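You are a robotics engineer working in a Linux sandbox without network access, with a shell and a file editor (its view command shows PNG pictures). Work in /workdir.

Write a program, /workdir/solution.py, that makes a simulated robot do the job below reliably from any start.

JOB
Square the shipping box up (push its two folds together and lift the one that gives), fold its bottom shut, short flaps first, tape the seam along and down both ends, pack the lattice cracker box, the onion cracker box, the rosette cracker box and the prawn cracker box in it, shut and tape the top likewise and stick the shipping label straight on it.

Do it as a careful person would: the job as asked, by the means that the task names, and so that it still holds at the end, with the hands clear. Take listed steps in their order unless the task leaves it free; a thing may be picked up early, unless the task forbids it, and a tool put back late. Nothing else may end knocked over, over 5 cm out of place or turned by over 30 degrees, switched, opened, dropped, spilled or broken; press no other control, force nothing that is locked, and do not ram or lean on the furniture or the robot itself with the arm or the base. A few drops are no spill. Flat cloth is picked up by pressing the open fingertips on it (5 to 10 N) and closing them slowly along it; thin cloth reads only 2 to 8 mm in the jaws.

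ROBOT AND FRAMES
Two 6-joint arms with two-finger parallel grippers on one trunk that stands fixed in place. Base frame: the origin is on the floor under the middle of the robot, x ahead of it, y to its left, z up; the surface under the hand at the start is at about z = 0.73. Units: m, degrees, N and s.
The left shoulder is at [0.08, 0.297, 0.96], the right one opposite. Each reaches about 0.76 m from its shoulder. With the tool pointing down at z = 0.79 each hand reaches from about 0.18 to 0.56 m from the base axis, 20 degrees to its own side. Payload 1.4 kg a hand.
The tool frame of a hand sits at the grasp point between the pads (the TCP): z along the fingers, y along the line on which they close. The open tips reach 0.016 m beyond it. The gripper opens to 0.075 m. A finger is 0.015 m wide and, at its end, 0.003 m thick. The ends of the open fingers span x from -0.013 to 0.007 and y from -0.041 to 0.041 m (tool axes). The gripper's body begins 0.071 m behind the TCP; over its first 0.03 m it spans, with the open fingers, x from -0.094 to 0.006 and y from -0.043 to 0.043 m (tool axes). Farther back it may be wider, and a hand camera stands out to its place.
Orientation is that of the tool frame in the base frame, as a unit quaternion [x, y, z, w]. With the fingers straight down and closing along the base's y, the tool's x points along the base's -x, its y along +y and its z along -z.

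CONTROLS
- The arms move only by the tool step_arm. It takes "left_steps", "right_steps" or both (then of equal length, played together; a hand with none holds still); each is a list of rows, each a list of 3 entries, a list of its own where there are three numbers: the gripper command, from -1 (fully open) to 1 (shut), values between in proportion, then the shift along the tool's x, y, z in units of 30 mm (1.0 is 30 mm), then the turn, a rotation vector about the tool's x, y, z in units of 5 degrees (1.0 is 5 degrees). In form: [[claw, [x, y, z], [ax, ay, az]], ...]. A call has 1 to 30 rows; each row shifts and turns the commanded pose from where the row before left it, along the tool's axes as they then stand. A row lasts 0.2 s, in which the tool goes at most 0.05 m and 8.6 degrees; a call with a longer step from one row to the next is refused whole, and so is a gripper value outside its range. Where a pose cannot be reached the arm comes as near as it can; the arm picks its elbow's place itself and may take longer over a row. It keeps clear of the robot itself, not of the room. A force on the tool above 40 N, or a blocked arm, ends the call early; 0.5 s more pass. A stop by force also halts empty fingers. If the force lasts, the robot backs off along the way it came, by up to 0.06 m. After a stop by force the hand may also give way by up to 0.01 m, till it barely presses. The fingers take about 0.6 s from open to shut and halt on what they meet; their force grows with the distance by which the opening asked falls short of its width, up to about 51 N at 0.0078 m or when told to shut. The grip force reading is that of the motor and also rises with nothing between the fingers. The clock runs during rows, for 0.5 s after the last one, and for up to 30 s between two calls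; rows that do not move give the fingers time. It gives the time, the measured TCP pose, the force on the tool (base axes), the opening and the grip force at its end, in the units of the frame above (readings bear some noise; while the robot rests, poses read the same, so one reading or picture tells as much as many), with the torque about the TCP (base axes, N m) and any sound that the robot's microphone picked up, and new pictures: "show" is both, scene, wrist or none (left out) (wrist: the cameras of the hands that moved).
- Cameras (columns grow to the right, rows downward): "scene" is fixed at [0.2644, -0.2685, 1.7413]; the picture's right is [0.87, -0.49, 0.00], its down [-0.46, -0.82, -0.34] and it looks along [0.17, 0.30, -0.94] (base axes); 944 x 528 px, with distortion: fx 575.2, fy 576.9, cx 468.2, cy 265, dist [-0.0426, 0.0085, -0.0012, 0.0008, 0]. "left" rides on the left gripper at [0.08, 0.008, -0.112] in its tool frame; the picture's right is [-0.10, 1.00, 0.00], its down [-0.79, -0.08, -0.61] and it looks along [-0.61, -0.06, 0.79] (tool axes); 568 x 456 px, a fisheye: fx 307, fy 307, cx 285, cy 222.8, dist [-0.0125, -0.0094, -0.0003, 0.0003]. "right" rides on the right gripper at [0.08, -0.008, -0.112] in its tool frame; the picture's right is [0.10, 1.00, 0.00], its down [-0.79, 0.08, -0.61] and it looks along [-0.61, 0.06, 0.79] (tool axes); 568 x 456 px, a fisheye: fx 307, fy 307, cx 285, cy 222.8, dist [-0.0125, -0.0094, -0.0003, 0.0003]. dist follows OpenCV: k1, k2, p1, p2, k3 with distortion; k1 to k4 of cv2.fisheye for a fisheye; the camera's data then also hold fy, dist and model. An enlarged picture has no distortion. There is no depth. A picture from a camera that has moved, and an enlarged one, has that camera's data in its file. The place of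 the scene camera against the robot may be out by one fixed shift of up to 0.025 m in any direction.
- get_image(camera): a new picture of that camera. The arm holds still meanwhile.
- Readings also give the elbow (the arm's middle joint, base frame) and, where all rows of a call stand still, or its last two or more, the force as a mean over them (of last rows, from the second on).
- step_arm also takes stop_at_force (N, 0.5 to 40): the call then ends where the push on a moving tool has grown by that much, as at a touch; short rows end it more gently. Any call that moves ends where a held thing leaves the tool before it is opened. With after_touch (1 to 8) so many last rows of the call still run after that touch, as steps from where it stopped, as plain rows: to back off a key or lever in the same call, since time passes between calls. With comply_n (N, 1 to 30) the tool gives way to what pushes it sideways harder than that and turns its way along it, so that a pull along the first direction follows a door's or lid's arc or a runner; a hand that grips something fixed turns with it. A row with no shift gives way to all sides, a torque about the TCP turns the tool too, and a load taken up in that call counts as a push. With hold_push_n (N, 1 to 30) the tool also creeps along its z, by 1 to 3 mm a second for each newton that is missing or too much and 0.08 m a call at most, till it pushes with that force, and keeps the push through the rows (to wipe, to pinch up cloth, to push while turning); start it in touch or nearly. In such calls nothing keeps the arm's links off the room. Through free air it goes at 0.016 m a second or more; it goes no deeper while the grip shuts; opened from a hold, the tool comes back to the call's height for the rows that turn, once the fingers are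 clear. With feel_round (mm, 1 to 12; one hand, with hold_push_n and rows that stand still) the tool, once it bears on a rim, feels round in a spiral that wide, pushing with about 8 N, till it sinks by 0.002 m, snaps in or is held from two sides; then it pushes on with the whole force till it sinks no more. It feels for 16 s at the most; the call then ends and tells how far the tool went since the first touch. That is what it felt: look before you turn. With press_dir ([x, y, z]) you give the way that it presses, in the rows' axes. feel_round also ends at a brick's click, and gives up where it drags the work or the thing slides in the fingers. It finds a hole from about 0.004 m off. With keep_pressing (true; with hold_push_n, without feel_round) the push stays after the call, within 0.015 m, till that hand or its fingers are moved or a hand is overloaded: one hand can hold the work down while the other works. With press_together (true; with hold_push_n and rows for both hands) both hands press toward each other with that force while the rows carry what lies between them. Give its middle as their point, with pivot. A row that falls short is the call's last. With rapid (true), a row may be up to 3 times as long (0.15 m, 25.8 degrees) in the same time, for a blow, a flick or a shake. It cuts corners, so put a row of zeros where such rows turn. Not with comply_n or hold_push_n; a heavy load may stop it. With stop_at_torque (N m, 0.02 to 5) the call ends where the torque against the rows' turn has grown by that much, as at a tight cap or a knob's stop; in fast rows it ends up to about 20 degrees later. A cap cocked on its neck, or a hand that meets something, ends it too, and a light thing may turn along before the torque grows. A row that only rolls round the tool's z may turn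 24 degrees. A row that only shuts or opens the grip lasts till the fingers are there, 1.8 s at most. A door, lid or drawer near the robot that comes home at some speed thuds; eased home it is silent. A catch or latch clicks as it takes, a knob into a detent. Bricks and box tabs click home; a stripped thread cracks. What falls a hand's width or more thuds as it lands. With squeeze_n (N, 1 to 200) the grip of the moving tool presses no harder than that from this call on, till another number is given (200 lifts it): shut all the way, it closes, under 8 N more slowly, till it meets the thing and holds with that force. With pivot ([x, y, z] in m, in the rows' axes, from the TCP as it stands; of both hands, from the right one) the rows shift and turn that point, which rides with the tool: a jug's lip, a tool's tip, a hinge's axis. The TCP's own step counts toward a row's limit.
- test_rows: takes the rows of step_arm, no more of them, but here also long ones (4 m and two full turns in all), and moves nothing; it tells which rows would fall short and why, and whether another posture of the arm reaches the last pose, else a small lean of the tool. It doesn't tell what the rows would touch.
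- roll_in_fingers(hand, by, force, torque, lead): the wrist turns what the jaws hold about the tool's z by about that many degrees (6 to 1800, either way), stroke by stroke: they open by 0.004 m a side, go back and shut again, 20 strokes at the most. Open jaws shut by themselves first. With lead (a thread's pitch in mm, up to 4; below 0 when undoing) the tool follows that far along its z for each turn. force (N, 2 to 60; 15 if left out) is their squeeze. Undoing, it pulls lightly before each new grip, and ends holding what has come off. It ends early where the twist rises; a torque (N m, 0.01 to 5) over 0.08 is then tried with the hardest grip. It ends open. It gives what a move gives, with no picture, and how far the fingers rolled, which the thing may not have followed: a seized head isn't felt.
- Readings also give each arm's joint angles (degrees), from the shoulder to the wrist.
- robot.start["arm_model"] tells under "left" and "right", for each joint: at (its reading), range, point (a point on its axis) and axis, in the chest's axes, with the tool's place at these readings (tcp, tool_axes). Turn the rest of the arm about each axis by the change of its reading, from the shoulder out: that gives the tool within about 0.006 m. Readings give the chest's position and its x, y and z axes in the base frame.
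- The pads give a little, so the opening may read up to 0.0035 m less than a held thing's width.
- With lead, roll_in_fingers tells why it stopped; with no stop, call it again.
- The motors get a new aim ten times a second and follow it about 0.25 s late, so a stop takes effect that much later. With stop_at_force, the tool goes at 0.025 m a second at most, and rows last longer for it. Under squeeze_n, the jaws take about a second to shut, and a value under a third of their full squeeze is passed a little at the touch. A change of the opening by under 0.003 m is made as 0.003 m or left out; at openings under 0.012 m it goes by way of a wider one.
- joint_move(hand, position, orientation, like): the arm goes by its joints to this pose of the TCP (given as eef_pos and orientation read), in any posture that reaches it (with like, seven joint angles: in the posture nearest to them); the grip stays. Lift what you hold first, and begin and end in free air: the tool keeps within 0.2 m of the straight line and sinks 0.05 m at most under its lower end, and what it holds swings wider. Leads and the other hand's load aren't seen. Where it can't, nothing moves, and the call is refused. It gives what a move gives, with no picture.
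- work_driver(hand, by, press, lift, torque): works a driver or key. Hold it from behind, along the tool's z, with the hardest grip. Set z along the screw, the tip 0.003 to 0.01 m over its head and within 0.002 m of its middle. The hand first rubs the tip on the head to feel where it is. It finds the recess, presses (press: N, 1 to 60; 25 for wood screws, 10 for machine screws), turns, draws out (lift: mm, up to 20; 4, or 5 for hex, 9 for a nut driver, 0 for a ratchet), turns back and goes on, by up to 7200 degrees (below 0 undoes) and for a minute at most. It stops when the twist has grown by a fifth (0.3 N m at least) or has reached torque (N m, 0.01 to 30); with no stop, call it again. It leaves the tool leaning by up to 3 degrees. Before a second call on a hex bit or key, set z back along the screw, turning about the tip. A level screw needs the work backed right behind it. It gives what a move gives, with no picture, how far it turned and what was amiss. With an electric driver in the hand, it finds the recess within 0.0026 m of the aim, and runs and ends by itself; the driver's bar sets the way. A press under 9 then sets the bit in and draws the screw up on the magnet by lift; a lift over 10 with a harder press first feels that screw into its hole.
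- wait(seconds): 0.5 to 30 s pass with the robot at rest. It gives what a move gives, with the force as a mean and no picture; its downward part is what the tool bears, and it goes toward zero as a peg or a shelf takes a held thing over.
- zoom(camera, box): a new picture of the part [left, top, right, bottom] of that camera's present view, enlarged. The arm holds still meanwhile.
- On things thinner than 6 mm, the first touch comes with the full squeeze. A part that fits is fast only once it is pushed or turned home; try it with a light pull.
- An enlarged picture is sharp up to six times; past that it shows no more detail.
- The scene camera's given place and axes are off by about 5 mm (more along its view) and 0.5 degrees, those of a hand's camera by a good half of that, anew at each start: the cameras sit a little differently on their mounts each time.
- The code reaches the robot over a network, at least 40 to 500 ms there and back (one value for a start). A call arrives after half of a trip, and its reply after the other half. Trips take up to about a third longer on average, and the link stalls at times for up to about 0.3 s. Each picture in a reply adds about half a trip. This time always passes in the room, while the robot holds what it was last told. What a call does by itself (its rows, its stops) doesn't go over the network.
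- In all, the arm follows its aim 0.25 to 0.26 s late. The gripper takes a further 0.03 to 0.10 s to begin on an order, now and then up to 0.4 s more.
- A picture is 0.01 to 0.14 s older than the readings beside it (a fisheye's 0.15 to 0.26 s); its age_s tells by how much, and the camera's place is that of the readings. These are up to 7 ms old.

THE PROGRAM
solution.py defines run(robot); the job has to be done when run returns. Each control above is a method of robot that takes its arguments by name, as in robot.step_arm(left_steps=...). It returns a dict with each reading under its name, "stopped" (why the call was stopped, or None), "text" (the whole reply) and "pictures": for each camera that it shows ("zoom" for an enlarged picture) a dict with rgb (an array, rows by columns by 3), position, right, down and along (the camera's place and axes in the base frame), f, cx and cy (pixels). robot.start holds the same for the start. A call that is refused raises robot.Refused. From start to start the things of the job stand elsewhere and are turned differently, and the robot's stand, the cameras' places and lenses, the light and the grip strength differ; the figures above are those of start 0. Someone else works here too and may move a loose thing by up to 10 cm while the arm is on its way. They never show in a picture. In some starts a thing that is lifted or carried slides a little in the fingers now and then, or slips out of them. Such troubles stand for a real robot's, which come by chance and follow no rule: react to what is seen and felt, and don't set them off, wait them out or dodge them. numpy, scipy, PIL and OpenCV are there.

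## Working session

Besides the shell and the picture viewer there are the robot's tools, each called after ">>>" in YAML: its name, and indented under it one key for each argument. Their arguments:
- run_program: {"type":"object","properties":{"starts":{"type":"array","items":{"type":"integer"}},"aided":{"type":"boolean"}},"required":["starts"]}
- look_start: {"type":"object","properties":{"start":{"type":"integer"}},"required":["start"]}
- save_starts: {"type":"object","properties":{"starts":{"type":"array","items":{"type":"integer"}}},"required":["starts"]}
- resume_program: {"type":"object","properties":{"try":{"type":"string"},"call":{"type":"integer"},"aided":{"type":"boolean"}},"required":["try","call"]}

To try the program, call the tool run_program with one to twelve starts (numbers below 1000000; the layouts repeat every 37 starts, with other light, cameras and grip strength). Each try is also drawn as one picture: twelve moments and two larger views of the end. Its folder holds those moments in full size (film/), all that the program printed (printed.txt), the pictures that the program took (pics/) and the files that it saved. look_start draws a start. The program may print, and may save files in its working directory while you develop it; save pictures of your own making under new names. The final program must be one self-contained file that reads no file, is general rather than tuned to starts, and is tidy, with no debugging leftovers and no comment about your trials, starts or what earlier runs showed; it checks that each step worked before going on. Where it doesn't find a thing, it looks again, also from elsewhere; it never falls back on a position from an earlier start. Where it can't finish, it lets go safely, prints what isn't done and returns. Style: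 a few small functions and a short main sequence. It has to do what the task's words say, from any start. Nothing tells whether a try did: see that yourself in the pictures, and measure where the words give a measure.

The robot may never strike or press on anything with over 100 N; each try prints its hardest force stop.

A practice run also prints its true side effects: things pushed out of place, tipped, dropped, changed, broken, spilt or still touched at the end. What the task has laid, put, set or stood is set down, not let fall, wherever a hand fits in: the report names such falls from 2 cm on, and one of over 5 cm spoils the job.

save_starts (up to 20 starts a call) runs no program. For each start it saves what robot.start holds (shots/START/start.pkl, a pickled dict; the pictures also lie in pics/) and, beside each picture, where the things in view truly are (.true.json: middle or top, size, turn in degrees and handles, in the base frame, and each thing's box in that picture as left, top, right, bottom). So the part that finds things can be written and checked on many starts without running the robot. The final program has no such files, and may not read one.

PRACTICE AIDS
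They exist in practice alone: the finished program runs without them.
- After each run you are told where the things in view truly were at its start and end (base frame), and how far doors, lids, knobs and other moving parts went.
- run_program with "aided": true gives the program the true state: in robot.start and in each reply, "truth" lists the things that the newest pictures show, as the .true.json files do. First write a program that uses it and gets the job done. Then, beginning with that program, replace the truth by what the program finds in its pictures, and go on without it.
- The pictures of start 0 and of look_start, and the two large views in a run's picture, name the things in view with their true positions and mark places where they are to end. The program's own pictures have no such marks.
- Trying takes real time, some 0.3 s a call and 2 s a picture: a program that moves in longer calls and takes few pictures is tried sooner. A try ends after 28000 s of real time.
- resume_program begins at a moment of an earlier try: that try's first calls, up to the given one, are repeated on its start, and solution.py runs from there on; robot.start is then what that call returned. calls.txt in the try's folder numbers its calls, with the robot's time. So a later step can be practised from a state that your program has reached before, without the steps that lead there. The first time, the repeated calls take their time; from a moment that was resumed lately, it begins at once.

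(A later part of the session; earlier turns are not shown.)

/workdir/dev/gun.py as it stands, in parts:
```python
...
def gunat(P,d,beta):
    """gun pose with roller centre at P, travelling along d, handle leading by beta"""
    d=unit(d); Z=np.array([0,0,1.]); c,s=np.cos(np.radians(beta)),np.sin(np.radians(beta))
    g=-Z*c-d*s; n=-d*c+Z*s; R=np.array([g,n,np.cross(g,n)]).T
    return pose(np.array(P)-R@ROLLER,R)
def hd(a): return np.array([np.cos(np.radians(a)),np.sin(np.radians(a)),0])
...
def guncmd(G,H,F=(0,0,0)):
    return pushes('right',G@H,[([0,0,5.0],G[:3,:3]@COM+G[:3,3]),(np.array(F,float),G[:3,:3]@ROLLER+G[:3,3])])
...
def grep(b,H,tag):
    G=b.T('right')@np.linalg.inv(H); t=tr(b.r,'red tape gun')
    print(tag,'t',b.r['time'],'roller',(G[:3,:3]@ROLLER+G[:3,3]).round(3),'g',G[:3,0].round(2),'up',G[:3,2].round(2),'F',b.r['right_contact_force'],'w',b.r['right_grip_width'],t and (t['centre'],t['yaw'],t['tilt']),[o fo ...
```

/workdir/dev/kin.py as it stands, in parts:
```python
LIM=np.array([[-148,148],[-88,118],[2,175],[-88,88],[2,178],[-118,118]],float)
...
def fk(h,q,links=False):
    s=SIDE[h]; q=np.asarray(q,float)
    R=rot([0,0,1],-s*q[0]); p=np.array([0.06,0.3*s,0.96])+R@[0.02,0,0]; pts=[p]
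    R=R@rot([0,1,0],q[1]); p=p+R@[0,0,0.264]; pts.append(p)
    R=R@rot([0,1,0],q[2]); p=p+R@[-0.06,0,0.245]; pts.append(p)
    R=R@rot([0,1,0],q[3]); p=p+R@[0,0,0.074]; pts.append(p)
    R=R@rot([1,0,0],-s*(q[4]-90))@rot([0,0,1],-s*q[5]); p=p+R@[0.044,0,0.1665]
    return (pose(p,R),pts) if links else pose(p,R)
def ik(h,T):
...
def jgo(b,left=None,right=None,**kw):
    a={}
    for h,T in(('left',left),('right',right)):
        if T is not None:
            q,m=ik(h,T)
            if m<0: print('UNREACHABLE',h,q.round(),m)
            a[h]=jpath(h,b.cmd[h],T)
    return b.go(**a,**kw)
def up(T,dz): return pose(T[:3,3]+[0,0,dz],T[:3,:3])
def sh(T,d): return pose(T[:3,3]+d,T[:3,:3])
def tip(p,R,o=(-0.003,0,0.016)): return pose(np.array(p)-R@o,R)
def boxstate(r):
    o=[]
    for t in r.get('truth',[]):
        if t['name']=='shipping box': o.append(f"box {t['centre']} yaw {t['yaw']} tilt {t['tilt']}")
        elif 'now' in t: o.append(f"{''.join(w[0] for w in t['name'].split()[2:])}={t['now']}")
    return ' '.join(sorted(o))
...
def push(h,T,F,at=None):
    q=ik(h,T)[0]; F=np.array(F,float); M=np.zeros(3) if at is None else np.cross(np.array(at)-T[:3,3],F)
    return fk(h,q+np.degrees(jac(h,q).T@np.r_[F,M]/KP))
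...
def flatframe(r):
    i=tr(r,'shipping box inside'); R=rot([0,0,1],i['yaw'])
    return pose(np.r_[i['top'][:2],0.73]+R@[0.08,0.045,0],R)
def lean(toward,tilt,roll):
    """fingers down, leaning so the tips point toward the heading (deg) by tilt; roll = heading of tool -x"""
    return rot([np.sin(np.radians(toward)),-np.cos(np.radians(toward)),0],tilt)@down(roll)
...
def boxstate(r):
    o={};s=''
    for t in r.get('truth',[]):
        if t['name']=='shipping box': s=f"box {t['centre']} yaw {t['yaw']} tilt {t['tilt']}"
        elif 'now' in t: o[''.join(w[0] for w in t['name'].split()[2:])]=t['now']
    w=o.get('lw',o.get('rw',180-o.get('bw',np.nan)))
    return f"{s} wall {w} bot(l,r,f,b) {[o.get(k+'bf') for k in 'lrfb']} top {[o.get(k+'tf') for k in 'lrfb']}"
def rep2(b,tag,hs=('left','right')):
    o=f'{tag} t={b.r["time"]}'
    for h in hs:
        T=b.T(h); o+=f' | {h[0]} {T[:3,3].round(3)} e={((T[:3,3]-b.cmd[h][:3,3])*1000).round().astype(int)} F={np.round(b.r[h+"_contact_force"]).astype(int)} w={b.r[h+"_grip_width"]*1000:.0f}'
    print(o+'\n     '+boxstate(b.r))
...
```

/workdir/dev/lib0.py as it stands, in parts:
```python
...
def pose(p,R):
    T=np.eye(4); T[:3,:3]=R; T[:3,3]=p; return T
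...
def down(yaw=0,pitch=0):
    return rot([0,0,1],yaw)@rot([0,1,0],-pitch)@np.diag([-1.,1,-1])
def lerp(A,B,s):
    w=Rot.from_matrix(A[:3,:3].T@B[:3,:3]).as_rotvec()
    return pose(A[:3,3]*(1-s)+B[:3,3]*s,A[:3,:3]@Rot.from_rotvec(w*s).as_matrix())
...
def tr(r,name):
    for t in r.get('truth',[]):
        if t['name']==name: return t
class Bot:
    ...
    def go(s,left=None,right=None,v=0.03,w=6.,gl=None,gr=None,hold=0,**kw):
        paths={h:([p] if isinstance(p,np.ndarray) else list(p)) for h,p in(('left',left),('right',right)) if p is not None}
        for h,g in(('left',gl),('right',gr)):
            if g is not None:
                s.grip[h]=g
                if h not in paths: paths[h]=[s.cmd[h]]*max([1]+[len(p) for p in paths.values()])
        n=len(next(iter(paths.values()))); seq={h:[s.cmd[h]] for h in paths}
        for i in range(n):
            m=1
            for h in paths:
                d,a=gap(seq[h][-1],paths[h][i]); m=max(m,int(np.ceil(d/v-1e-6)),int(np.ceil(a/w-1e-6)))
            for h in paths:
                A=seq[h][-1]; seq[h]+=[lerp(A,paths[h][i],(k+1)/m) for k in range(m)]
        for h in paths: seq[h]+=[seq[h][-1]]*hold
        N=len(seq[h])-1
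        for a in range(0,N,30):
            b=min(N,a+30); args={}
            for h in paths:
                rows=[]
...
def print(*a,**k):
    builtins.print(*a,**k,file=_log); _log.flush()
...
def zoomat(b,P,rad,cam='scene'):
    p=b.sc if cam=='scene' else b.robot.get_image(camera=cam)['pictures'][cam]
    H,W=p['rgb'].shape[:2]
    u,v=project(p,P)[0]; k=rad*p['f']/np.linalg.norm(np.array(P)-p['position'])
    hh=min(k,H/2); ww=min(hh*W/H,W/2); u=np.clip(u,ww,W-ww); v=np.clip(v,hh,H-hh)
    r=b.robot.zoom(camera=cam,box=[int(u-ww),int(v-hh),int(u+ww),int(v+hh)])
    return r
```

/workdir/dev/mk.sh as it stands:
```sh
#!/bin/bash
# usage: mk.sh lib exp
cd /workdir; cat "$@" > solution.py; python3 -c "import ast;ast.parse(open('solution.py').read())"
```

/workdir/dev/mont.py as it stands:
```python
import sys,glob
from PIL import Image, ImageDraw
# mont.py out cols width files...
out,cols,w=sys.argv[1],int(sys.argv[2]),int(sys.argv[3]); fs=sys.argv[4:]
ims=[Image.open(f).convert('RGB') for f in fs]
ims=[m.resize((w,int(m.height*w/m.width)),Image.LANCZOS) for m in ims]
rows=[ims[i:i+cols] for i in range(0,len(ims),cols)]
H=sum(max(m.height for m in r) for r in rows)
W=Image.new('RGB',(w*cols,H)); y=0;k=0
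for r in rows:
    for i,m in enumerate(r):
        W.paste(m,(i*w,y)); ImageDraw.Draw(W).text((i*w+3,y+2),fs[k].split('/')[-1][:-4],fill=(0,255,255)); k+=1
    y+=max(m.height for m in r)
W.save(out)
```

>>> resume_program:
  try: "runs/013_start0"
  call: 20
  aided: true

```text
start 0: the program ran to its end; ended at 76 s after 22 calls; force stops 0; side effects: order carton left is still touched; order gun is still touched; picture: runs/014_start0/film.png
truly, at the start (base frame, m): shipping box middle [0.4, -0.038, 0.732], turned -90.0 degrees; lattice cracker box middle [0.329, 0.128, 0.749], turned 60.0 degrees; shipping box inside top [0.355, -0.038, 0.813], turned -90.0 degrees; onion cracker box middle [0.285, 0.36, 0.749], turned -170.0 degrees; rosette cracker box middle [0.394, 0.35, 0.749], turned -1.0 degrees; prawn cracker box middle [0.42, 0.261, 0.749], turned 22.0 degrees; shipping label middle [0.525, 0.212, 0.805], turned -90.0 degrees; shipping box left bottom flap middle [0.313, -0.008, 0.738], turned to 0.0 degrees (shut 90.0, open 0.0); shipping box front bottom flap middle [0.309, -0.038, 0.732], turned to 0.0 degrees (shut 90.0, open 0.0); shipping box left wall middle [0.4, -0.008, 0.738], turned to 2.0 degrees (shut 90.0, open 0.0); shipping box back bottom flap middle [0.309, -0.198, 0.741], turned to 0.0 degrees (shut 90.0, open 0.0); shipping box left top flap middle [0.487, -0.008, 0.738], turned to 0.0 degrees (shut 90.0, open 0.0); shipping box back wall middle [0.4, -0.198, 0.741], turned to 178.0 degrees (shut 90.0, open 0.0); shipping box front top flap middle [0.491, -0.038, 0.732], turned to 0.0 degrees (shut 90.0, open 0.0); shipping box back top flap middle [0.491, -0.198, 0.741], turned to 0.0 degrees (shut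 90.0, open 0.0); label feeder middle [0.551, 0.212, 0.767], turned -90.0 degrees
truly, at the end (base frame, m): shipping box middle [0.401, -0.038, 0.732], turned -90.0 degrees; lattice cracker box middle [0.329, 0.128, 0.749], turned 60.0 degrees; shipping box inside top [0.356, -0.038, 0.813], turned -90.0 degrees; onion cracker box middle [0.285, 0.36, 0.749], turned -170.0 degrees; rosette cracker box middle [0.394, 0.35, 0.749], turned -1.0 degrees; prawn cracker box middle [0.42, 0.261, 0.749], turned 22.0 degrees; shipping label middle [0.525, 0.212, 0.805], turned -90.0 degrees; shipping box left wall middle [0.401, -0.008, 0.738], turned to 2.0 degrees (shut 90.0, open 0.0); red tape gun middle [0.387, -0.183, 0.863], turned 160.0 degrees; shipping box left bottom flap middle [0.313, -0.008, 0.738], turned to 0.0 degrees (shut 90.0, open 0.0); shipping box front bottom flap middle [0.309, -0.038, 0.732], turned to 0.1 degrees (shut 90.0, open 0.0); shipping box left top flap middle [0.488, -0.008, 0.738], turned to 0.0 degrees (shut 90.0, open 0.0); shipping box front top flap middle [0.492, -0.039, 0.732], turned to 0.1 degrees (shut 90.0, open 0.0); shipping box back wall middle [0.4, -0.198, 0.741], turned to 178.0 degrees (shut 90.0, open 0.0); shipping box back bottom flap middle [0.309, -0.198, 0.741], turned to 0.5 degrees (shut 90.0, open 0.0); shipping box back top flap middle [0.492, -0.198, 0.741], turned to 0.4 degrees (shut 90.0, open 0.0)
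truly, parts that move: shipping box left bottom flap turns from 90 (shut) to 0 (open) degrees: 0 at the start, 0 to 0 on the way, 0 at the end; shipping box front bottom flap turns from 90 (shut) to 0 (open) degrees: 0 at the start, 0 to 0.1 on the way, 0.1 at the end; shipping box left wall turns from 90 (shut) to 0 (open) degrees: 2 at the start, 2 to 2 on the way, 2 at the end; shipping box back bottom flap turns from 90 (shut) to 0 (open) degrees: 0 at the start, 0 to 0.5 on the way, 0.5 at the end; shipping box left top flap turns from 90 (shut) to 0 (open) degrees: 0 at the start, 0 to 0 on the way, 0 at the end; shipping box back wall turns from 90 (shut) to 0 (open) degrees: 178 at the start, 178 to 178 on the way, 178 at the end; shipping box front top flap turns from 90 (shut) to 0 (open) degrees: 0 at the start, 0 to 0.1 on the way, 0.1 at the end; shipping box back top flap turns from 90 (shut) to 0 (open) degrees: 0 at the start, 0 to 0.6 on the way, 0.4 at the end
```

```bash
cd /workdir; cut -c1-200 runs/014_start0/log.txt; cd runs/014_start0/pics; python3 ../../../dev/mont.py /workdir/pics/a.png 4 400 $(ls *zoom.png | tail -4) $(ls *scene.png | tail -4)
```

```text
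up t 36.6 roller [ 0.418 -0.198  0.78 ] g [ 0.49  0.01 -0.87] up [-0.01 -1.   -0.01] F [-0.8, -0.2, -4.8] w 0.0218 ([0.394, -0.195, 0.932], 8.0, 95) [] 
beta 30 t 37.7 roller [ 0.457 -0.199  0.784] g [ 0.5   0.01 -0.87] up [-0.   -1.   -0.01] F [-1.5, 0.8, -3.8] w 0.0218 ([0.431, -0.197, 0.936], 8.0, 95) [] 
press t 41.4 roller [ 0.45  -0.206  0.745] g [ 0.47 -0.02 -0.88] up [-0.01 -1.    0.01] F [0.3, -1.1, 12.0] w 0.0218 ([0.433, -0.198, 0.902], 6.0, 94) [] 
roll t 43.5 roller [ 0.407 -0.205  0.745] g [ 0.49 -0.02 -0.87] up [-0.   -1.    0.02] F [1.4, 0.7, 10.4] w 0.0218 ([0.388, -0.196, 0.901], 5.0, 93) [] 
up t 46.8 roller [ 0.402 -0.201  0.775] g [ 0.48 -0.   -0.88] up [-0.01 -1.    0.  ] F [1.2, -1.6, -4.4] w 0.0218 ([0.381, -0.196, 0.927], 6.0, 93) [] 
beta 0 t 49.0 roller [ 0.458 -0.199  0.787] g [ 0.    0.02 -1.  ] up [-0.01 -1.   -0.02] F [-3.6, 1.7, -4.8] w 0.0218 ([0.511, -0.199, 0.927], 56.0, 95) [] 
press t 52.5 roller [ 0.462 -0.205  0.756] g [ 0.01 -0.01 -1.  ] up [-0.01 -1.    0.01] F [1.3, -1.5, 8.7] w 0.0218 ([0.515, -0.2, 0.899], 53.0, 94) [] 
roll t 54.6 roller [ 0.403 -0.193  0.757] g [-0.04  0.02 -1.  ] up [-0.01 -1.   -0.02] F [3.2, 0.1, 7.5] w 0.0218 ([0.462, -0.189, 0.898], 81.0, 96) [] 
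up t 57.5 roller [ 0.403 -0.199  0.777] g [-0.03  0.   -1.  ] up [-0. -1. -0.] F [1.3, -1.2, -4.6] w 0.0218 ([0.46, -0.194, 0.914], 72.0, 94) [] 
SHORT ['right hand out of reach, approached as far as the arm can: row 4 (row 4: joint 4 at its end (1 is at the shoulder); short by 0.005 m and 5.0 degrees)']
beta -25 t 59.0 roller [ 0.361 -0.197  0.783] g [-0.27  0.01 -0.96] up [-0.01 -1.   -0.01] F [-2.7, 1.2, -4.2] w 0.0218 ([0.451, -0.195, 0.901], 158.0, 94) [] 
press t 62.3 roller [ 0.378 -0.195  0.758] g [-0.26  0.02 -0.97] up [-0.03 -1.   -0.01] F [-2.3, -0.4, 10.0] w 0.0218 ([0.465, -0.194, 0.881], 154.0, 96) [] 
roll t 64.2 roller [ 0.337 -0.178  0.757] g [-0.26  0.09 -0.96] up [-0.06 -1.   -0.07] F [0.8, -1.4, 10.8] w 0.0218 ([0.425, -0.185, 0.88], 142.0, 99) [] 
up t 66.8 roller [ 0.316 -0.193  0.771] g [-0.29  0.03 -0.96] up [-0.03 -1.   -0.02] F [1.8, -1.1, -2.6] w 0.0218 ([0.406, -0.192, 0.887], 158.0, 95) [] 
SHORT ['right hand out of reach, approached as far as the arm can: row 3 (row 3: joint 4 at its end (1 is at the shoulder); short by 0.019 m and 4.0 degrees)']
beta -45 t 68.1 roller [ 0.327 -0.196  0.773] g [-0.38  0.02 -0.93] up [-0.02 -1.   -0.01] F [-2.0, 0.2, -2.8] w 0.0218 ([0.429, -0.195, 0.879], 165.0, 94) [] 
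press t 71.0 roller [ 0.351 -0.182  0.759] g [-0.37  0.07 -0.93] up [-0.07 -1.   -0.05] F [-3.0, -0.9, 7.4] w 0.0218 ([0.452, -0.189, 0.869], 155.0, 97) [] 
roll t 73.0 roller [ 0.302 -0.162  0.756] g [-0.44  0.14 -0.89] up [-0.12 -0.99 -0.1 ] F [4.5, -1.8, 10.5] w 0.0218 ([0.411, -0.176, 0.859], 150.0, 100) [] 
up t 75.5 roller [ 0.279 -0.18   0.763] g [-0.43  0.07 -0.9 ] up [-0.06 -1.   -0.05] F [2.5, -1.0, -3.9] w 0.0218 ([0.387, -0.183, 0.863], 159.0, 97) [] 
time: 75.5
left_eef_pos: [0.3812, 0.0425, 0.7531]
left_orientation: [0.174, 0.974, -0.015, 0.145]
left_contact_force: [-1.1, 2.2, 15.7]
left_ft_torque: [0.02, 0.01, 0.01]
left_grip_width: 0.0
left_finger_force: 39.7
left_joint angles: [39.4, 41.3, 0.0, 102.4, 20.8, 96.6, 18.3]
left_elbow: [0.2101, 0.1771, 1.158]
right_eef_pos: [0.3932, -0.1974, 0.9168]
right_orientation: [0.679, 0.494, 0.233, -0.491]
right_contact_force: [2.5, -1.0, -3.9]
right_ft_torque: [0.04, 0.18, -0.06]
right_grip_width: 0.0218
right_finger_force: 51.1
right_joint angles: [-10.9, 41.5, 0.0, 99.0, 78.9, 31.9, 74.5]
right_elbow: [0.2511, -0.337, 1.158]
right joints allow a turn about the tool's z of: [40.0, -200.0]
chest position: [-0.0001, 0.0002, 0.96]
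chest axes: [[1.0, 0.0, 0.0002], [0.0, 1.0, 0.0], [-0.0002, 0.0, 1.0]]
```

View /workdir/pics/a.png

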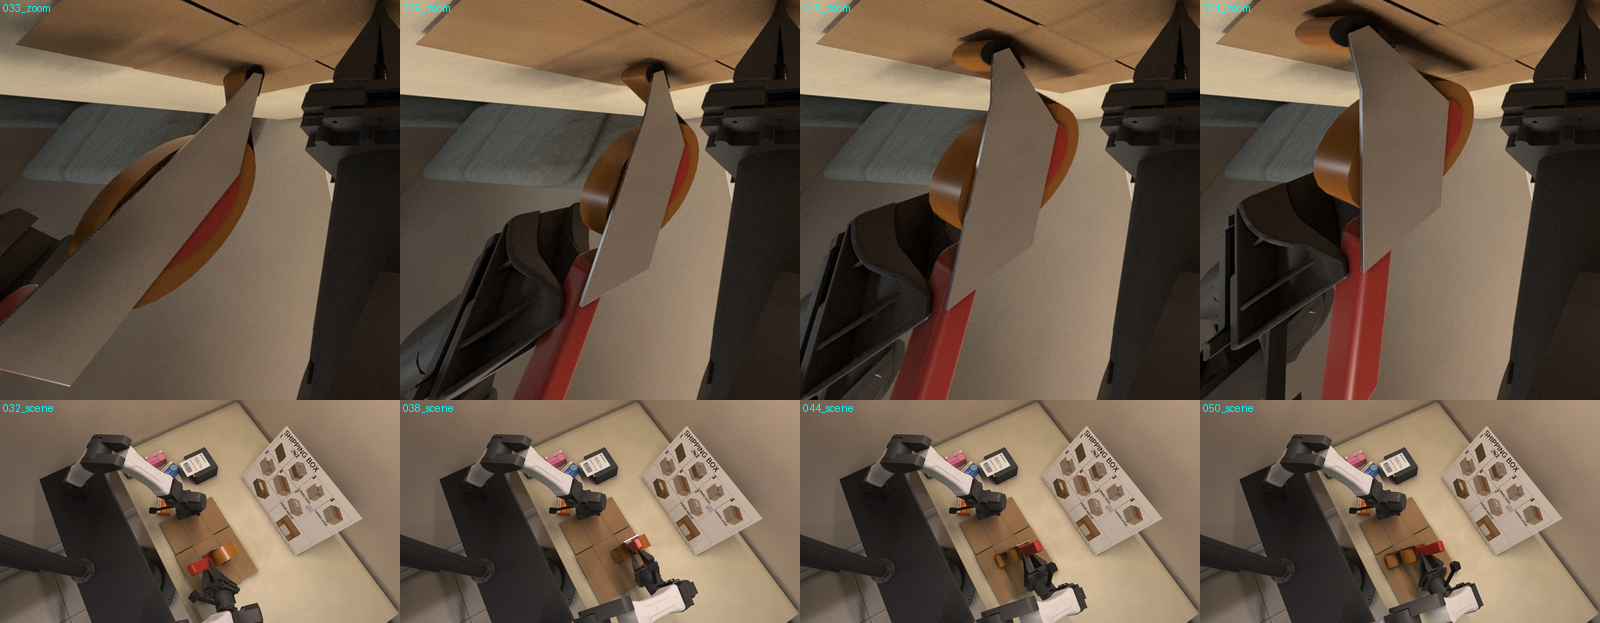

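```bash
cd /workdir; cat > dev/e10.py <<'E'
def run(robot):
    b=Bot(robot,'013_start0'); H=pose([0.04,0,0.004],down(0,30)); d=hd(180)
    b.go(right=guncmd(gunat([0.42,-0.2,0.78],d,30),H),left=up(b.cmd['left'],0.1),v=0.01); grep(b,H,'up')
    jgo(b,left=pose([0.42,0.13,0.87],down(-60,10)))
    for beta,f in ((30,10),(55,6),(0,10)):
        x0=0.41;y=-0.012
        b.go(right=guncmd(gunat([x0,y,0.78],d,beta),H),v=0.02); grep(b,H,f'beta {beta}')
        b.go(right=[guncmd(gunat([x0,y,0.752],d,beta),H),guncmd(gunat([x0,y,0.752],d,beta),H,[0,0,-f])],v=0.01,hold=4); grep(b,H,'press')
        b.go(right=guncmd(gunat([x0-0.07,y,0.752],d,beta),H,[-2,0,-f]),v=0.01); grep(b,H,'roll')
        robot.get_image(camera='left')
        b.go(right=guncmd(gunat([x0-0.07,y,0.78],d,beta),H),v=0.01); grep(b,H,'up')
    robot.get_image(camera='left')
E
dev/mk.sh dev/lib0.py dev/kin.py dev/gun.py dev/e10.py
```

```text
(no output)
```

>>> resume_program:
  try: "runs/013_start0"
  call: 20
  aided: true

```text
start 0: the program ran to its end; ended at 67 s after 19 calls; force stops 0; side effects: order gun is still touched; picture: runs/015_start0/film.png
truly, at the start (base frame, m): shipping box middle [0.4, -0.038, 0.732], turned -90.0 degrees; lattice cracker box middle [0.329, 0.128, 0.749], turned 60.0 degrees; shipping box inside top [0.355, -0.038, 0.813], turned -90.0 degrees; onion cracker box middle [0.285, 0.36, 0.749], turned -170.0 degrees; rosette cracker box middle [0.394, 0.35, 0.749], turned -1.0 degrees; prawn cracker box middle [0.42, 0.261, 0.749], turned 22.0 degrees; shipping label middle [0.525, 0.212, 0.805], turned -90.0 degrees; shipping box left bottom flap middle [0.313, -0.008, 0.738], turned to 0.0 degrees (shut 90.0, open 0.0); shipping box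 front bottom flap middle [0.309, -0.038, 0.732], turned to 0.0 degrees (shut 90.0, open 0.0); shipping box left wall middle [0.4, -0.008, 0.738], turned to 2.0 degrees (shut 90.0, open 0.0); shipping box back bottom flap middle [0.309, -0.198, 0.741], turned to 0.0 degrees (shut 90.0, open 0.0); shipping box left top flap middle [0.487, -0.008, 0.738], turned to 0.0 degrees (shut 90.0, open 0.0); shipping box back wall middle [0.4, -0.198, 0.741], turned to 178.0 degrees (shut 90.0, open 0.0); shipping box front top flap middle [0.491, -0.038, 0.732], turned to 0.0 degrees (shut 90.0, open 0.0); shipping box back top flap middle [0.491, -0.198, 0.741], turned to 0.0 degrees (shut 90.0, open 0.0); label feeder middle [0.551, 0.212, 0.767], turned -90.0 degrees
truly, at the end (base frame, m): shipping box middle [0.4, -0.038, 0.732], turned -90.0 degrees; lattice cracker box middle [0.329, 0.128, 0.749], turned 60.0 degrees; shipping box inside top [0.355, -0.038, 0.813], turned -90.0 degrees; onion cracker box middle [0.285, 0.36, 0.749], turned -170.0 degrees; rosette cracker box middle [0.394, 0.35, 0.749], turned -1.0 degrees; prawn cracker box middle [0.42, 0.261, 0.749], turned 22.0 degrees; shipping label middle [0.525, 0.212, 0.805], turned -90.0 degrees; red tape gun middle [0.503, 0.005, 0.987], turned 28.0 degrees; label feeder middle [0.551, 0.212, 0.767], turned -90.0 degrees; shipping box left wall middle [0.4, -0.008, 0.738], turned to 2.0 degrees (shut 90.0, open 0.0); shipping box left top flap middle [0.487, -0.007, 0.738], turned to 0.0 degrees (shut 90.0, open 0.0); shipping box left bottom flap middle [0.312, -0.008, 0.738], turned to 0.0 degrees (shut 90.0, open 0.0); shipping box front top flap middle [0.491, -0.038, 0.732], turned to 0.0 degrees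 (shut 90.0, open 0.0); shipping box front bottom flap middle [0.308, -0.038, 0.732], turned to 0.1 degrees (shut 90.0, open 0.0); shipping box back top flap middle [0.492, -0.197, 0.741], turned to 0.4 degrees (shut 90.0, open 0.0); shipping box back wall middle [0.4, -0.198, 0.741], turned to 178.0 degrees (shut 90.0, open 0.0)
truly, parts that move: shipping box left bottom flap turns from 90 (shut) to 0 (open) degrees: 0 at the start, 0 to 0 on the way, 0 at the end; shipping box front bottom flap turns from 90 (shut) to 0 (open) degrees: 0 at the start, 0 to 0.1 on the way, 0.1 at the end; shipping box left wall turns from 90 (shut) to 0 (open) degrees: 2 at the start, 2 to 2 on the way, 2 at the end; shipping box back bottom flap turns from 90 (shut) to 0 (open) degrees: 0 at the start, 0 to 0 on the way, 0 at the end; shipping box left top flap turns from 90 (shut) to 0 (open) degrees: 0 at the start, 0 to 0 on the way, 0 at the end; shipping box back wall turns from 90 (shut) to 0 (open) degrees: 178 at the start, 178 to 178 on the way, 178 at the end; shipping box front top flap turns from 90 (shut) to 0 (open) degrees: 0 at the start, 0 to 0 on the way, 0 at the end; shipping box back top flap turns from 90 (shut) to 0 (open) degrees: 0 at the start, 0 to 0.4 on the way, 0.4 at the end
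```

```bash
cd /workdir; cut -c1-200 runs/015_start0/log.txt; cd runs/015_start0/pics; python3 ../../../dev/mont.py /workdir/pics/a.png 4 400 $(ls *left.png | tail -4)
```

```text
up t 36.8 roller [ 0.415 -0.197  0.78 ] g [ 0.49  0.01 -0.87] up [-0.   -1.   -0.02] F [-1.2, 0.0, -5.0] w 0.0218 ([0.393, -0.195, 0.932], 8.0, 95) [] 
beta 30 t 42.0 roller [ 0.404 -0.014  0.782] g [ 0.5   0.01 -0.87] up [ 0.02 -1.   -0.  ] F [-2.3, -1.0, -4.0] w 0.0218 ([0.376, -0.008, 0.934], 10.0, 94) [] 
SHORT ['right hand out of reach, approached as far as the arm can: row 7 (row 7: joint 6 at its end (1 is at the shoulder); short by 0.009 m and 3.0 degrees)']
press t 44.1 roller [ 0.401 -0.021  0.747] g [ 0.47 -0.01 -0.88] up [ 0.   -1.    0.02] F [0.9, -0.1, -1.7] w 0.0218 ([0.378, -0.009, 0.901], 8.0, 93) [] 
SHORT ['right hand out of reach, approached as far as the arm can: row 4 (row 4: joint 6 at its end (1 is at the shoulder); short by 0.009 m and 1.0 degrees)']
roll t 45.6 roller [ 0.385 -0.021  0.747] g [ 0.49 -0.   -0.87] up [ 0.03 -1.    0.02] F [1.5, 0.4, -0.2] w 0.0218 ([0.359, -0.011, 0.9], 9.0, 93) [] 
up t 49.0 roller [0.423 0.007 0.839] g [ 0.66  0.1  -0.74] up [ 0.05 -0.99 -0.09] F [-0.4, 0.5, -5.9] w 0.0218 ([0.364, -0.001, 0.984], 15.0, 99) [] 
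beta 55 t 50.7 roller [0.48  0.023 0.855] g [ 0.9   0.14 -0.41] up [ 0.1  -0.99 -0.12] F [-2.0, -1.7, -3.2] w 0.0218 ([0.366, 0.008, 0.968], 14.0, 99) [] 
SHORT ['right hand out of reach, approached as far as the arm can: row 3 (row 3: joint 4 at its end (1 is at the shoulder); short by 0.009 m and 0.0 degrees)']
press t 52.0 roller [0.496 0.019 0.847] g [ 0.92  0.11 -0.38] up [ 0.07 -0.99 -0.12] F [-1.0, -0.7, -2.3] w 0.0218 ([0.379, 0.007, 0.956], 12.0, 99) [] 
SHORT ['right hand out of reach, approached as far as the arm can: row 2 (row 2: joint 4 at its end (1 is at the shoulder); short by 0.01 m and 0.0 degrees)']
roll t 53.1 roller [0.493 0.018 0.845] g [ 0.92  0.11 -0.37] up [ 0.07 -0.99 -0.11] F [1.3, 0.0, -5.0] w 0.0218 ([0.377, 0.006, 0.954], 11.0, 98) [] 
SHORT ['right hand out of reach, approached as far as the arm can: row 2 (row 2: joint 4 at its end (1 is at the shoulder); short by 0.009 m and 2.0 degrees)']
up t 54.4 roller [0.493 0.02  0.857] g [ 0.93  0.11 -0.35] up [ 0.08 -0.99 -0.11] F [1.4, 0.1, -4.2] w 0.0218 ([0.374, 0.007, 0.963], 11.0, 98) [] 
beta 0 t 57.7 roller [0.561 0.012 0.874] g [ 0.25  0.07 -0.97] up [ 0.06 -1.   -0.05] F [-6.1, -0.7, -4.7] w 0.0218 ([0.571, 0.013, 1.025], 28.0, 97) [] 
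press t 61.0 roller [ 0.57  -0.021  0.798] g [ 0.21 -0.08 -0.98] up [-0.   -1.    0.08] F [1.0, -0.2, -3.4] w 0.0218 ([0.589, -0.002, 0.947], 1.0, 90) [] 
roll t 63.5 roller [ 0.469 -0.03   0.763] g [ 0.09 -0.1  -0.99] up [ 0.  -1.   0.1] F [3.9, 0.1, -3.8] w 0.0218 ([0.506, -0.01, 0.907], -9.0, 89) [] 
up t 66.2 roller [0.487 0.002 0.837] g [ 0.22  0.05 -0.97] up [ 0.06 -1.   -0.04] F [-1.8, -0.7, -5.0] w 0.0218 ([0.503, 0.005, 0.987], 28.0, 96) [] 
```

View /workdir/pics/a.png

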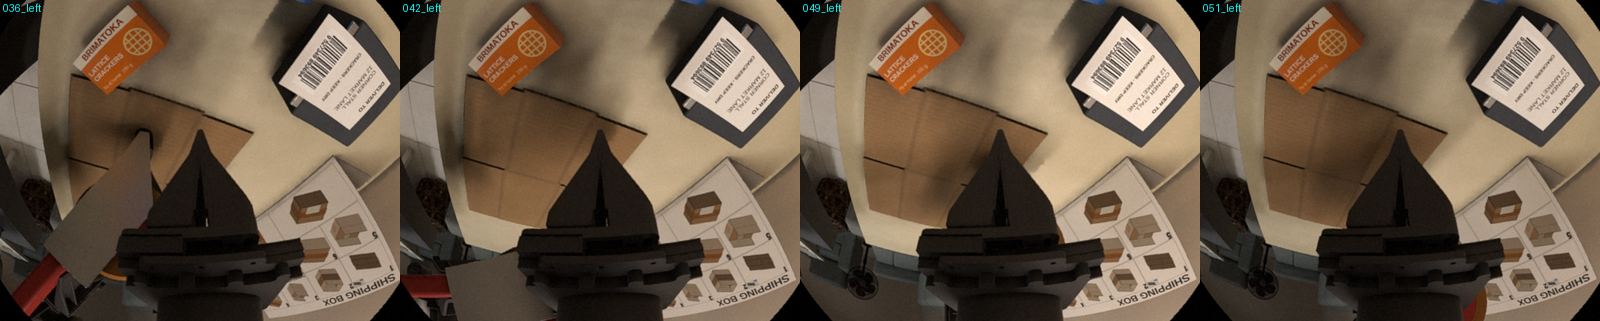

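```bash
cd /workdir
cat dev/e5.py dev/e6.py; cat runs/009_start25/log.txt | cut -c1-170 | tail -40
```

```text
def run(robot):
    b=Bot(robot); F=flatframe(robot.start); yaw=tr(robot.start,'shipping box inside')['yaw']
    P=lambda *p: F[:3,:3]@p+F[:3,3]; V=lambda *p: F[:3,:3]@p
    RL=lean(yaw,30,yaw+90); RR=lean(yaw+180,15,yaw)
    o=(0.006,0,0.016)
    L=tip(P(-0.21,0,-0.003),RL); R=tip(P(0.21,0,-0.003),RR,o)
    print(ik('left',L),ik('right',R))
    jgo(b,left=up(L,0.08),right=up(R,0.08),gl=1,gr=-1); b.rep('above')
    b.go(left=L,right=R,v=0.015); b.rep('down'); print(boxstate(b.r))
    L=tip(P(-0.194,0,0),RL); R=tip(P(0.192,0,0),RR,o)
    for f in(4,8):
        b.go(left=push('left',L,V(f,0,-2)),right=push('right',R,V(-f,0,-1)),v=0.005,show='both',hold=2); b.rep('push'); print(boxstate(b.r)); dq(b,'left'); dq(b,'right')
    for a,f in[(6,8),(12,8),(20,6),(40,4),(60,3),(75,3),(90,3)]:
        t=np.radians(a)
        b.go(left=push('left',L,V(f,0,-2)),right=push('right',tip(P(0.03+0.162*np.cos(t),0,0.16*np.sin(t)-0.01),RR,o),V(-f,0,1)),v=0.01,show='scene'); b.rep(a); print(boxstate(b.r))
    b.go(right=sh(b.cmd['right'],V(0.1,0,0)),v=0.01,show='scene'); b.rep('rel'); print(boxstate(b.r))
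    robot.wait(seconds=5); print(boxstate(robot.get_image(camera='scene')))
def run(robot):
    b=Bot(robot); F=flatframe(robot.start); yaw=tr(robot.start,'shipping box inside')['yaw']
    P=lambda *p: F[:3,:3]@p+F[:3,3]; V=lambda *p: F[:3,:3]@p
    RL=lean(yaw,35,yaw); RR=lean(yaw+180,20,yaw)
    o=(0.006,0,0.016); ol=(-0.012,0,0.016)
    L=tip(P(-0.21,0,-0.003),RL,ol); R=tip(P(0.21,0,-0.003),RR,o)
    print(ik('left',L),ik('right',R))
    jgo(b,left=up(L,0.08),right=up(R,0.08),gl=-1,gr=-1); b.rep('above')
    b.go(left=L,right=R,v=0.015); b.rep('down'); print(boxstate(b.r))
    L=tip(P(-0.194,0,0),RL,ol); R=tip(P(0.192,0,0),RR,o)
    for f,z in[(6,0),(10,0),(10,0.025),(14,0.025),(18,0.025),(22,0.025),(26,0.025),(30,0.025),(34,0.025)]:
        b.go(left=push('left',L,V(f,0,-4)),right=push('right',up(R,z),V(-f,0,0)),v=0.005,hold=2); b.rep(f); print(boxstate(b.r))
        if np.linalg.norm(b.T('left')[:3,3]-b.T('right')[:3,3])<0.36: break
    r=robot.get_image(camera='scene'); print(boxstate(r))
    robot.get_image(camera='left');robot.get_image(camera='right')
bbf=0.0 box [0.487, -0.078, 0.732] yaw -96.0 tilt 0 btf=0.0 bw=178.0 fbf=0.0 ftf=0.0 lbf=0.0 ltf=0.0 lw=2.0
STOPPED stopped in row 12 (left hand): the force on the tool passed its limit at 40 N (the readings are from after the stop); the commanded pose is now the measured one
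6 t=11.4 n=5
   l p=[0.507 0.049 0.753] e=[0. 0. 0.] a=[0. 0. 0.] F=[-0.1, 0.6, 0.6] w=0.075 q=[ 23  58  72  36  56 -69]
   r p=[ 0.454 -0.342  0.747] e=[0. 0. 0.] a=[0. 0. 0.] F=[-0.3, -1.3, 1.1] w=0.075 q=[-21  54  90  44  68  73]
bbf=0.0 box [0.485, -0.064, 0.732] yaw -95.0 tilt 0 btf=0.0 bw=178.0 fbf=0.0 ftf=0.0 lbf=0.0 ltf=0.0 lw=2.0
10 t=14.7 n=6
   l p=[0.505 0.044 0.752] e=[21.2 37.6 13.2] a=[ 6.  -2.3  4.7] F=[-2.1, 8.1, 7.4] w=0.075 q=[ 23  58  72  36  56 -70]
   r p=[ 0.454 -0.34   0.747] e=[  2.9 -23.2  -7.6] a=[-4.6 -0.7 -0.9] F=[-0.5, -5.7, -0.4] w=0.075 q=[-21  54  90  44  67  73]
bbf=0.0 box [0.485, -0.064, 0.732] yaw -95.0 tilt 0 btf=0.0 bw=178.0 fbf=0.0 ftf=0.0 lbf=0.0 ltf=0.0 lw=2.0
10 t=17.1 n=7
   l p=[0.505 0.045 0.752] e=[21.2 37.7 13.2] a=[ 6.  -2.3  4.5] F=[-1.7, 8.4, 7.7] w=0.075 q=[ 23  58  72  36  56 -70]
   r p=[ 0.452 -0.339  0.766] e=[  0.2 -21.7 -13.9] a=[-4.4 -0.2 -1. ] F=[-0.7, -7.0, -1.5] w=0.075 q=[-21  51  90  47  67  73]
bbf=0.0 box [0.485, -0.064, 0.736] yaw -95.0 tilt 2 btf=0.0 bw=178.0 fbf=0.0 ftf=0.0 lbf=0.0 ltf=0.0 lw=2.0
14 t=19.4 n=8
   l p=[0.505 0.042 0.752] e=[25.9 56.8  4.7] a=[ 9.6 -2.   6.5] F=[-0.4, 12.0, 8.2] w=0.075 q=[ 23  59  72  36  56 -70]
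   r p=[ 0.453 -0.338  0.769] e=[  4.2 -36.8 -16.8] a=[-7.6 -0.9 -1.4] F=[-0.7, -9.5, -0.8] w=0.075 q=[-21  51  90  48  67  73]
bbf=0.0 box [0.485, -0.064, 0.737] yaw -96.0 tilt 3 btf=0.0 bw=178.0 fbf=0.0 ftf=0.0 lbf=0.0 ltf=0.0 lw=2.0
18 t=21.6 n=9
   l p=[0.505 0.041 0.753] e=[31.6 75.5 -4.2] a=[13.2 -1.7  8.8] F=[-1.3, 15.0, 7.3] w=0.075 q=[ 24  59  72  36  55 -70]
   r p=[ 0.453 -0.337  0.77 ] e=[  7.1 -51.4 -21.3] a=[-10.9  -1.7  -1.9] F=[-0.1, -12.9, -0.2] w=0.075 q=[-21  50  90  48  67  73]
bbf=0.0 box [0.485, -0.064, 0.738] yaw -96.0 tilt 3 btf=0.0 bw=178.0 fbf=0.0 ftf=0.0 lbf=0.0 ltf=0.0 lw=2.0
22 t=23.9 n=10
   l p=[0.505 0.038 0.754] e=[ 38.5  93.2 -13.9] a=[16.7 -1.7 11.1] F=[3.1, 18.7, 8.0] w=0.075 q=[ 24  59  72  36  55 -70]
   r p=[ 0.452 -0.336  0.772] e=[  9.7 -65.3 -26.4] a=[-14.1  -2.5  -2.3] F=[-1.2, -16.7, -0.2] w=0.075 q=[-21  50  90  48  67  73]
bbf=0.0 box [0.485, -0.064, 0.738] yaw -96.0 tilt 3 btf=0.0 bw=178.0 fbf=0.0 ftf=0.0 lbf=0.0 ltf=0.0 lw=2.1
26 t=26.1 n=11
   l p=[0.505 0.035 0.755] e=[ 46.4 109.  -23.1] a=[19.7 -1.7 13.5] F=[1.1, 20.9, 7.7] w=0.075 q=[ 24  59  72  36  54 -70]
   r p=[ 0.453 -0.335  0.774] e=[ 14.  -78.2 -31.9] a=[-17.2  -3.1  -2.8] F=[-3.4, -19.9, 0.3] w=0.075 q=[-20  50  90  49  66  74]
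bbf=0.0 box [0.484, -0.064, 0.738] yaw -96.0 tilt 3 btf=0.0 bw=177.9 fbf=0.0 ftf=0.0 lbf=0.0 ltf=0.0 lw=2.1
30 t=28.3 n=12
   l p=[0.505 0.033 0.756] e=[ 55.8 124.8 -33.8] a=[23.1 -1.7 16.4] F=[4.3, 25.5, 9.2] w=0.075 q=[ 24  59  72  35  54 -69]
   r p=[ 0.454 -0.333  0.776] e=[ 17.3 -89.8 -36.5] a=[-19.9  -4.2  -2.9] F=[-1.8, -23.5, 1.4] w=0.075 q=[-20  50  90  49  66  74]
bbf=0.0 box [0.484, -0.065, 0.732] yaw -96.0 tilt 0 btf=0.0 bw=168.8 fbf=0.0 ftf=0.0 lbf=0.0 ltf=0.5 lw=11.2
STOPPED stopped in row 7 (left hand): the arm was blocked (hand on something outside); the commanded pose is now the measured one
34 t=31.1 n=13
   l p=[0.501 0.038 0.755] e=[0. 0. 0.] a=[0. 0. 0.] F=[-1.9, 0.7, 1.8] w=0.075 q=[ 24  58  71  37  57 -69]
   r p=[ 0.456 -0.34   0.774] e=[0. 0. 0.] a=[0. 0. 0.] F=[-0.2, -0.5, -0.2] w=0.075 q=[-20  50  90  48  69  74]
bbf=0.1 box [0.478, -0.07, 0.732] yaw -97.0 tilt 0 btf=0.1 bw=178.0 fbf=0.1 ftf=0.0 lbf=0.0 ltf=0.2 lw=2.0
bbf=0.1 box [0.479, -0.073, 0.732] yaw -97.0 tilt 0 btf=0.1 bw=178.0 fbf=0.1 ftf=0.0 lbf=0.0 ltf=0.2 lw=2.0
```

```bash
cd /workdir; python3 - <<'E'
s=open('dev/lib0.py').read()
s=s.replace("""            for h in paths:
                A=seq[h][-1]; seq[h]+=[lerp(A,paths[h][i],(k+1)/m) for k in range(m)]""","""            for h in paths:
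                A=seq[h][-1]; seq[h]+=[within(h,lerp(A,paths[h][i],(k+1)/m)) for k in range(m)]""")
open('dev/lib0.py','w').write(s)
s=open('dev/kin.py').read()
s+='''
def within(h,T):
    q,m=ik(h,T)
    if m>1: return T
    print('  clamp',h,q.round(),round(m))
    q[2]=max(q[2],30); return fk(h,np.clip(q,LIM[:,0]+1,LIM[:,1]-1))
def gap2grip(w): return 1-2*w/0.075
'''
open('dev/kin.py','w').write(s)
E
cat > dev/e11.py <<'E'
def run(robot):
    b=Bot(robot); F=flatframe(robot.start); yaw=tr(robot.start,'shipping box inside')['yaw']
    P=lambda *p: F[:3,:3]@p+F[:3,3]; V=lambda *p: F[:3,:3]@p
    RL=lean(yaw,38,yaw+90); RR=lambda l: lean(yaw+180,l,yaw+90); w=0.04
    o=(-0.003,-w/2,0.016); ol=(-0.003,0,0.016)
    L=tip(P(-0.205,0,0.001),RL,ol); R=tip(P(0.205,0,0.002),RR(35),o)
    print(ik('left',L),ik('right',R))
    jgo(b,left=up(L,0.08),right=up(R,0.08),gl=1,gr=gap2grip(w))
    b.go(left=up(L,-0.004),right=up(R,-0.004),v=0.015); rep2(b,'down')
    L=tip(P(-0.192,0,0),RL,ol); R=tip(P(0.188,0,0),RR(35),o)
    for f,z in[(4,0),(10,0),(12,0.025),(22,0.025),(26,0.025),(30,0.025),(34,0.025)]:
        b.go(left=push('left',L,V(f,0,-2)),right=push('right',up(R,z),V(-f,0,0)),v=0.008,hold=2); rep2(b,f)
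        if tr(b.r,'shipping box left wall') and tr(b.r,'shipping box left wall')['now']>6: break
    zoomat(b,P(0,0,0),0.2)
    def arc(a,l,fu,fz):
        t=np.radians(a); fold=np.array([0.03+0.162*np.cos(t),0,0.162*np.sin(t)+0.005]); e2=-np.array([np.cos(t),0,np.sin(t)])
        d=0.01*np.array([-np.sin(np.radians(l)),0,-np.cos(np.radians(l))]) if a<90-l else np.interp(a,[60,80],[0.01,0.022])*e2
        return push('right',tip(P(*(fold+d)),RR(l),o),V(-fu,0,-fz))
    for a,f in[(15,14),(25,8),(40,5),(60,4),(80,4)]:
        b.go(left=push('left',L,V(f,0,-2)),right=arc(a,35,f,0 if a<70 else 6),v=0.015); rep2(b,a)
    b.go(left=sh(L,V(-0.06,-0.02,0.06)),v=0.015); rep2(b,'left off')
    jgo(b,left=pose([0.33,0.25,0.95],down(0,20)))
    for a,l,fu,fz in[(95,30,4,6),(110,25,3,6),(125,20,2,5),(140,20,1,4)]:
        b.go(right=arc(a,l,fu,fz),v=0.015); rep2(b,a)
    zoomat(b,P(0,0,0),0.2)
    b.go(right=[arc(a,l,0,0) for a,l in[(125,20),(110,25),(95,30)]],v=0.015); rep2(b,'back')
    b.go(right=sh(b.cmd['right'],V(0.05,0,0.05)),v=0.015); rep2(b,'rel')
    print(boxstate(robot.wait(seconds=3)))
    zoomat(b,P(0,0,0),0.2)
E
dev/mk.sh dev/lib0.py dev/kin.py dev/gun.py dev/e11.py
```

```text
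(no output)
```

>>> run_program:
  starts: [25]
  aided: true

```text
start 25: the program ran to its end; ended at 53 s after 27 calls; force stops 0; side effects: order carton right is still touched; picture: runs/016_start25/film.png
truly, at the start (base frame, m): shipping box middle [0.487, -0.078, 0.732], turned -96.0 degrees; lattice cracker box middle [0.438, 0.198, 0.749], turned -59.0 degrees; shipping box inside top [0.443, -0.074, 0.813], turned -96.0 degrees; onion cracker box middle [0.428, 0.38, 0.749], turned -116.0 degrees; rosette cracker box middle [0.608, 0.143, 0.749], turned 148.0 degrees; prawn cracker box middle [0.547, 0.274, 0.749], turned -74.0 degrees; shipping label middle [0.665, 0.283, 0.805], turned -54.0 degrees; shipping box left bottom flap middle [0.403, -0.04, 0.738], turned to 0.0 degrees (shut 90.0, open 0.0); shipping box front bottom flap middle [0.396, -0.069, 0.732], turned to 0.0 degrees (shut 90.0, open 0.0); shipping box back bottom flap middle [0.381, -0.229, 0.741], turned to 0.0 degrees (shut 90.0, open 0.0); shipping box left wall middle [0.49, -0.048, 0.738], turned to 2.0 degrees (shut 90.0, open 0.0); shipping box back wall middle [0.472, -0.238, 0.741], turned to 178.0 degrees (shut 90.0, open 0.0); label feeder middle [0.686, 0.298, 0.767], turned -54.0 degrees; shipping box left top flap middle [0.577, -0.057, 0.738], turned to 0.0 degrees (shut 90.0, open 0.0); shipping box front top flap middle [0.578, -0.087, 0.732], turned to 0.0 degrees (shut 90.0, open 0.0); shipping box back top flap middle [0.562, -0.247, 0.741], turned to 0.0 degrees (shut 90.0, open 0.0)
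truly, at the end (base frame, m): shipping box middle [0.491, 0.009, 0.785], turned -94.0 degrees; lattice cracker box middle [0.441, 0.254, 0.749], turned -51.0 degrees; shipping box inside top [0.449, 0.052, 0.856], turned -94.0 degrees; onion cracker box middle [0.428, 0.38, 0.749], turned -116.0 degrees; rosette cracker box middle [0.619, 0.218, 0.749], turned 175.0 degrees; prawn cracker box middle [0.545, 0.281, 0.749], turned -69.0 degrees; shipping label middle [0.665, 0.283, 0.805], turned -54.0 degrees; shipping box right wall middle [0.479, -0.156, 0.88], turned to 2.0 degrees (shut 90.0, open 0.0); shipping box back wall middle [0.481, -0.126, 0.871], turned to 178.0 degrees (shut 90.0, open 0.0); shipping box right bottom flap middle [0.392, -0.149, 0.88], turned to -0.0 degrees (shut 90.0, open 0.0); shipping box right top flap middle [0.566, -0.162, 0.88], turned to -0.0 degrees (shut 90.0, open 0.0); shipping box back bottom flap middle [0.39, -0.119, 0.871], turned to 0.0 degrees (shut 90.0, open 0.0); shipping box back top flap middle [0.572, -0.132, 0.871], turned to 0.0 degrees (shut 90.0, open 0.0); shipping box left bottom flap middle [0.406, 0.045, 0.776], turned to 0.1 degrees (shut 90.0, open 0.0); shipping box front bottom flap middle [0.4, 0.016, 0.785], turned to -0.1 degrees (shut 90.0, open 0.0); shipping box front top flap middle [0.582, 0.002, 0.784], turned to -1.2 degrees (shut 90.0, open 0.0)
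truly, parts that move: shipping box left bottom flap turns from 90 (shut) to 0 (open) degrees: 0 at the start, 0 to 0.1 on the way, 0.1 at the end; shipping box front bottom flap turns from 90 (shut) to 0 (open) degrees: 0 at the start, -0.1 to 0 on the way, -0.1 at the end; shipping box back bottom flap turns from 90 (shut) to 0 (open) degrees: 0 at the start, 0 to 0 on the way, 0 at the end; shipping box left wall turns from 90 (shut) to 0 (open) degrees: 2 at the start, 2 to 2 on the way, 2 at the end; shipping box back wall turns from 90 (shut) to 0 (open) degrees: 178 at the start, 178 to 178 on the way, 178 at the end; shipping box left top flap turns from 90 (shut) to 0 (open) degrees: 0 at the start, 0 to 1.5 on the way, 1.5 at the end; shipping box front top flap turns from 90 (shut) to 0 (open) degrees: 0 at the start, -1.2 to 0.3 on the way, -1.2 at the end; shipping box back top flap turns from 90 (shut) to 0 (open) degrees: 0 at the start, 0 to 0 on the way, 0 at the end
```

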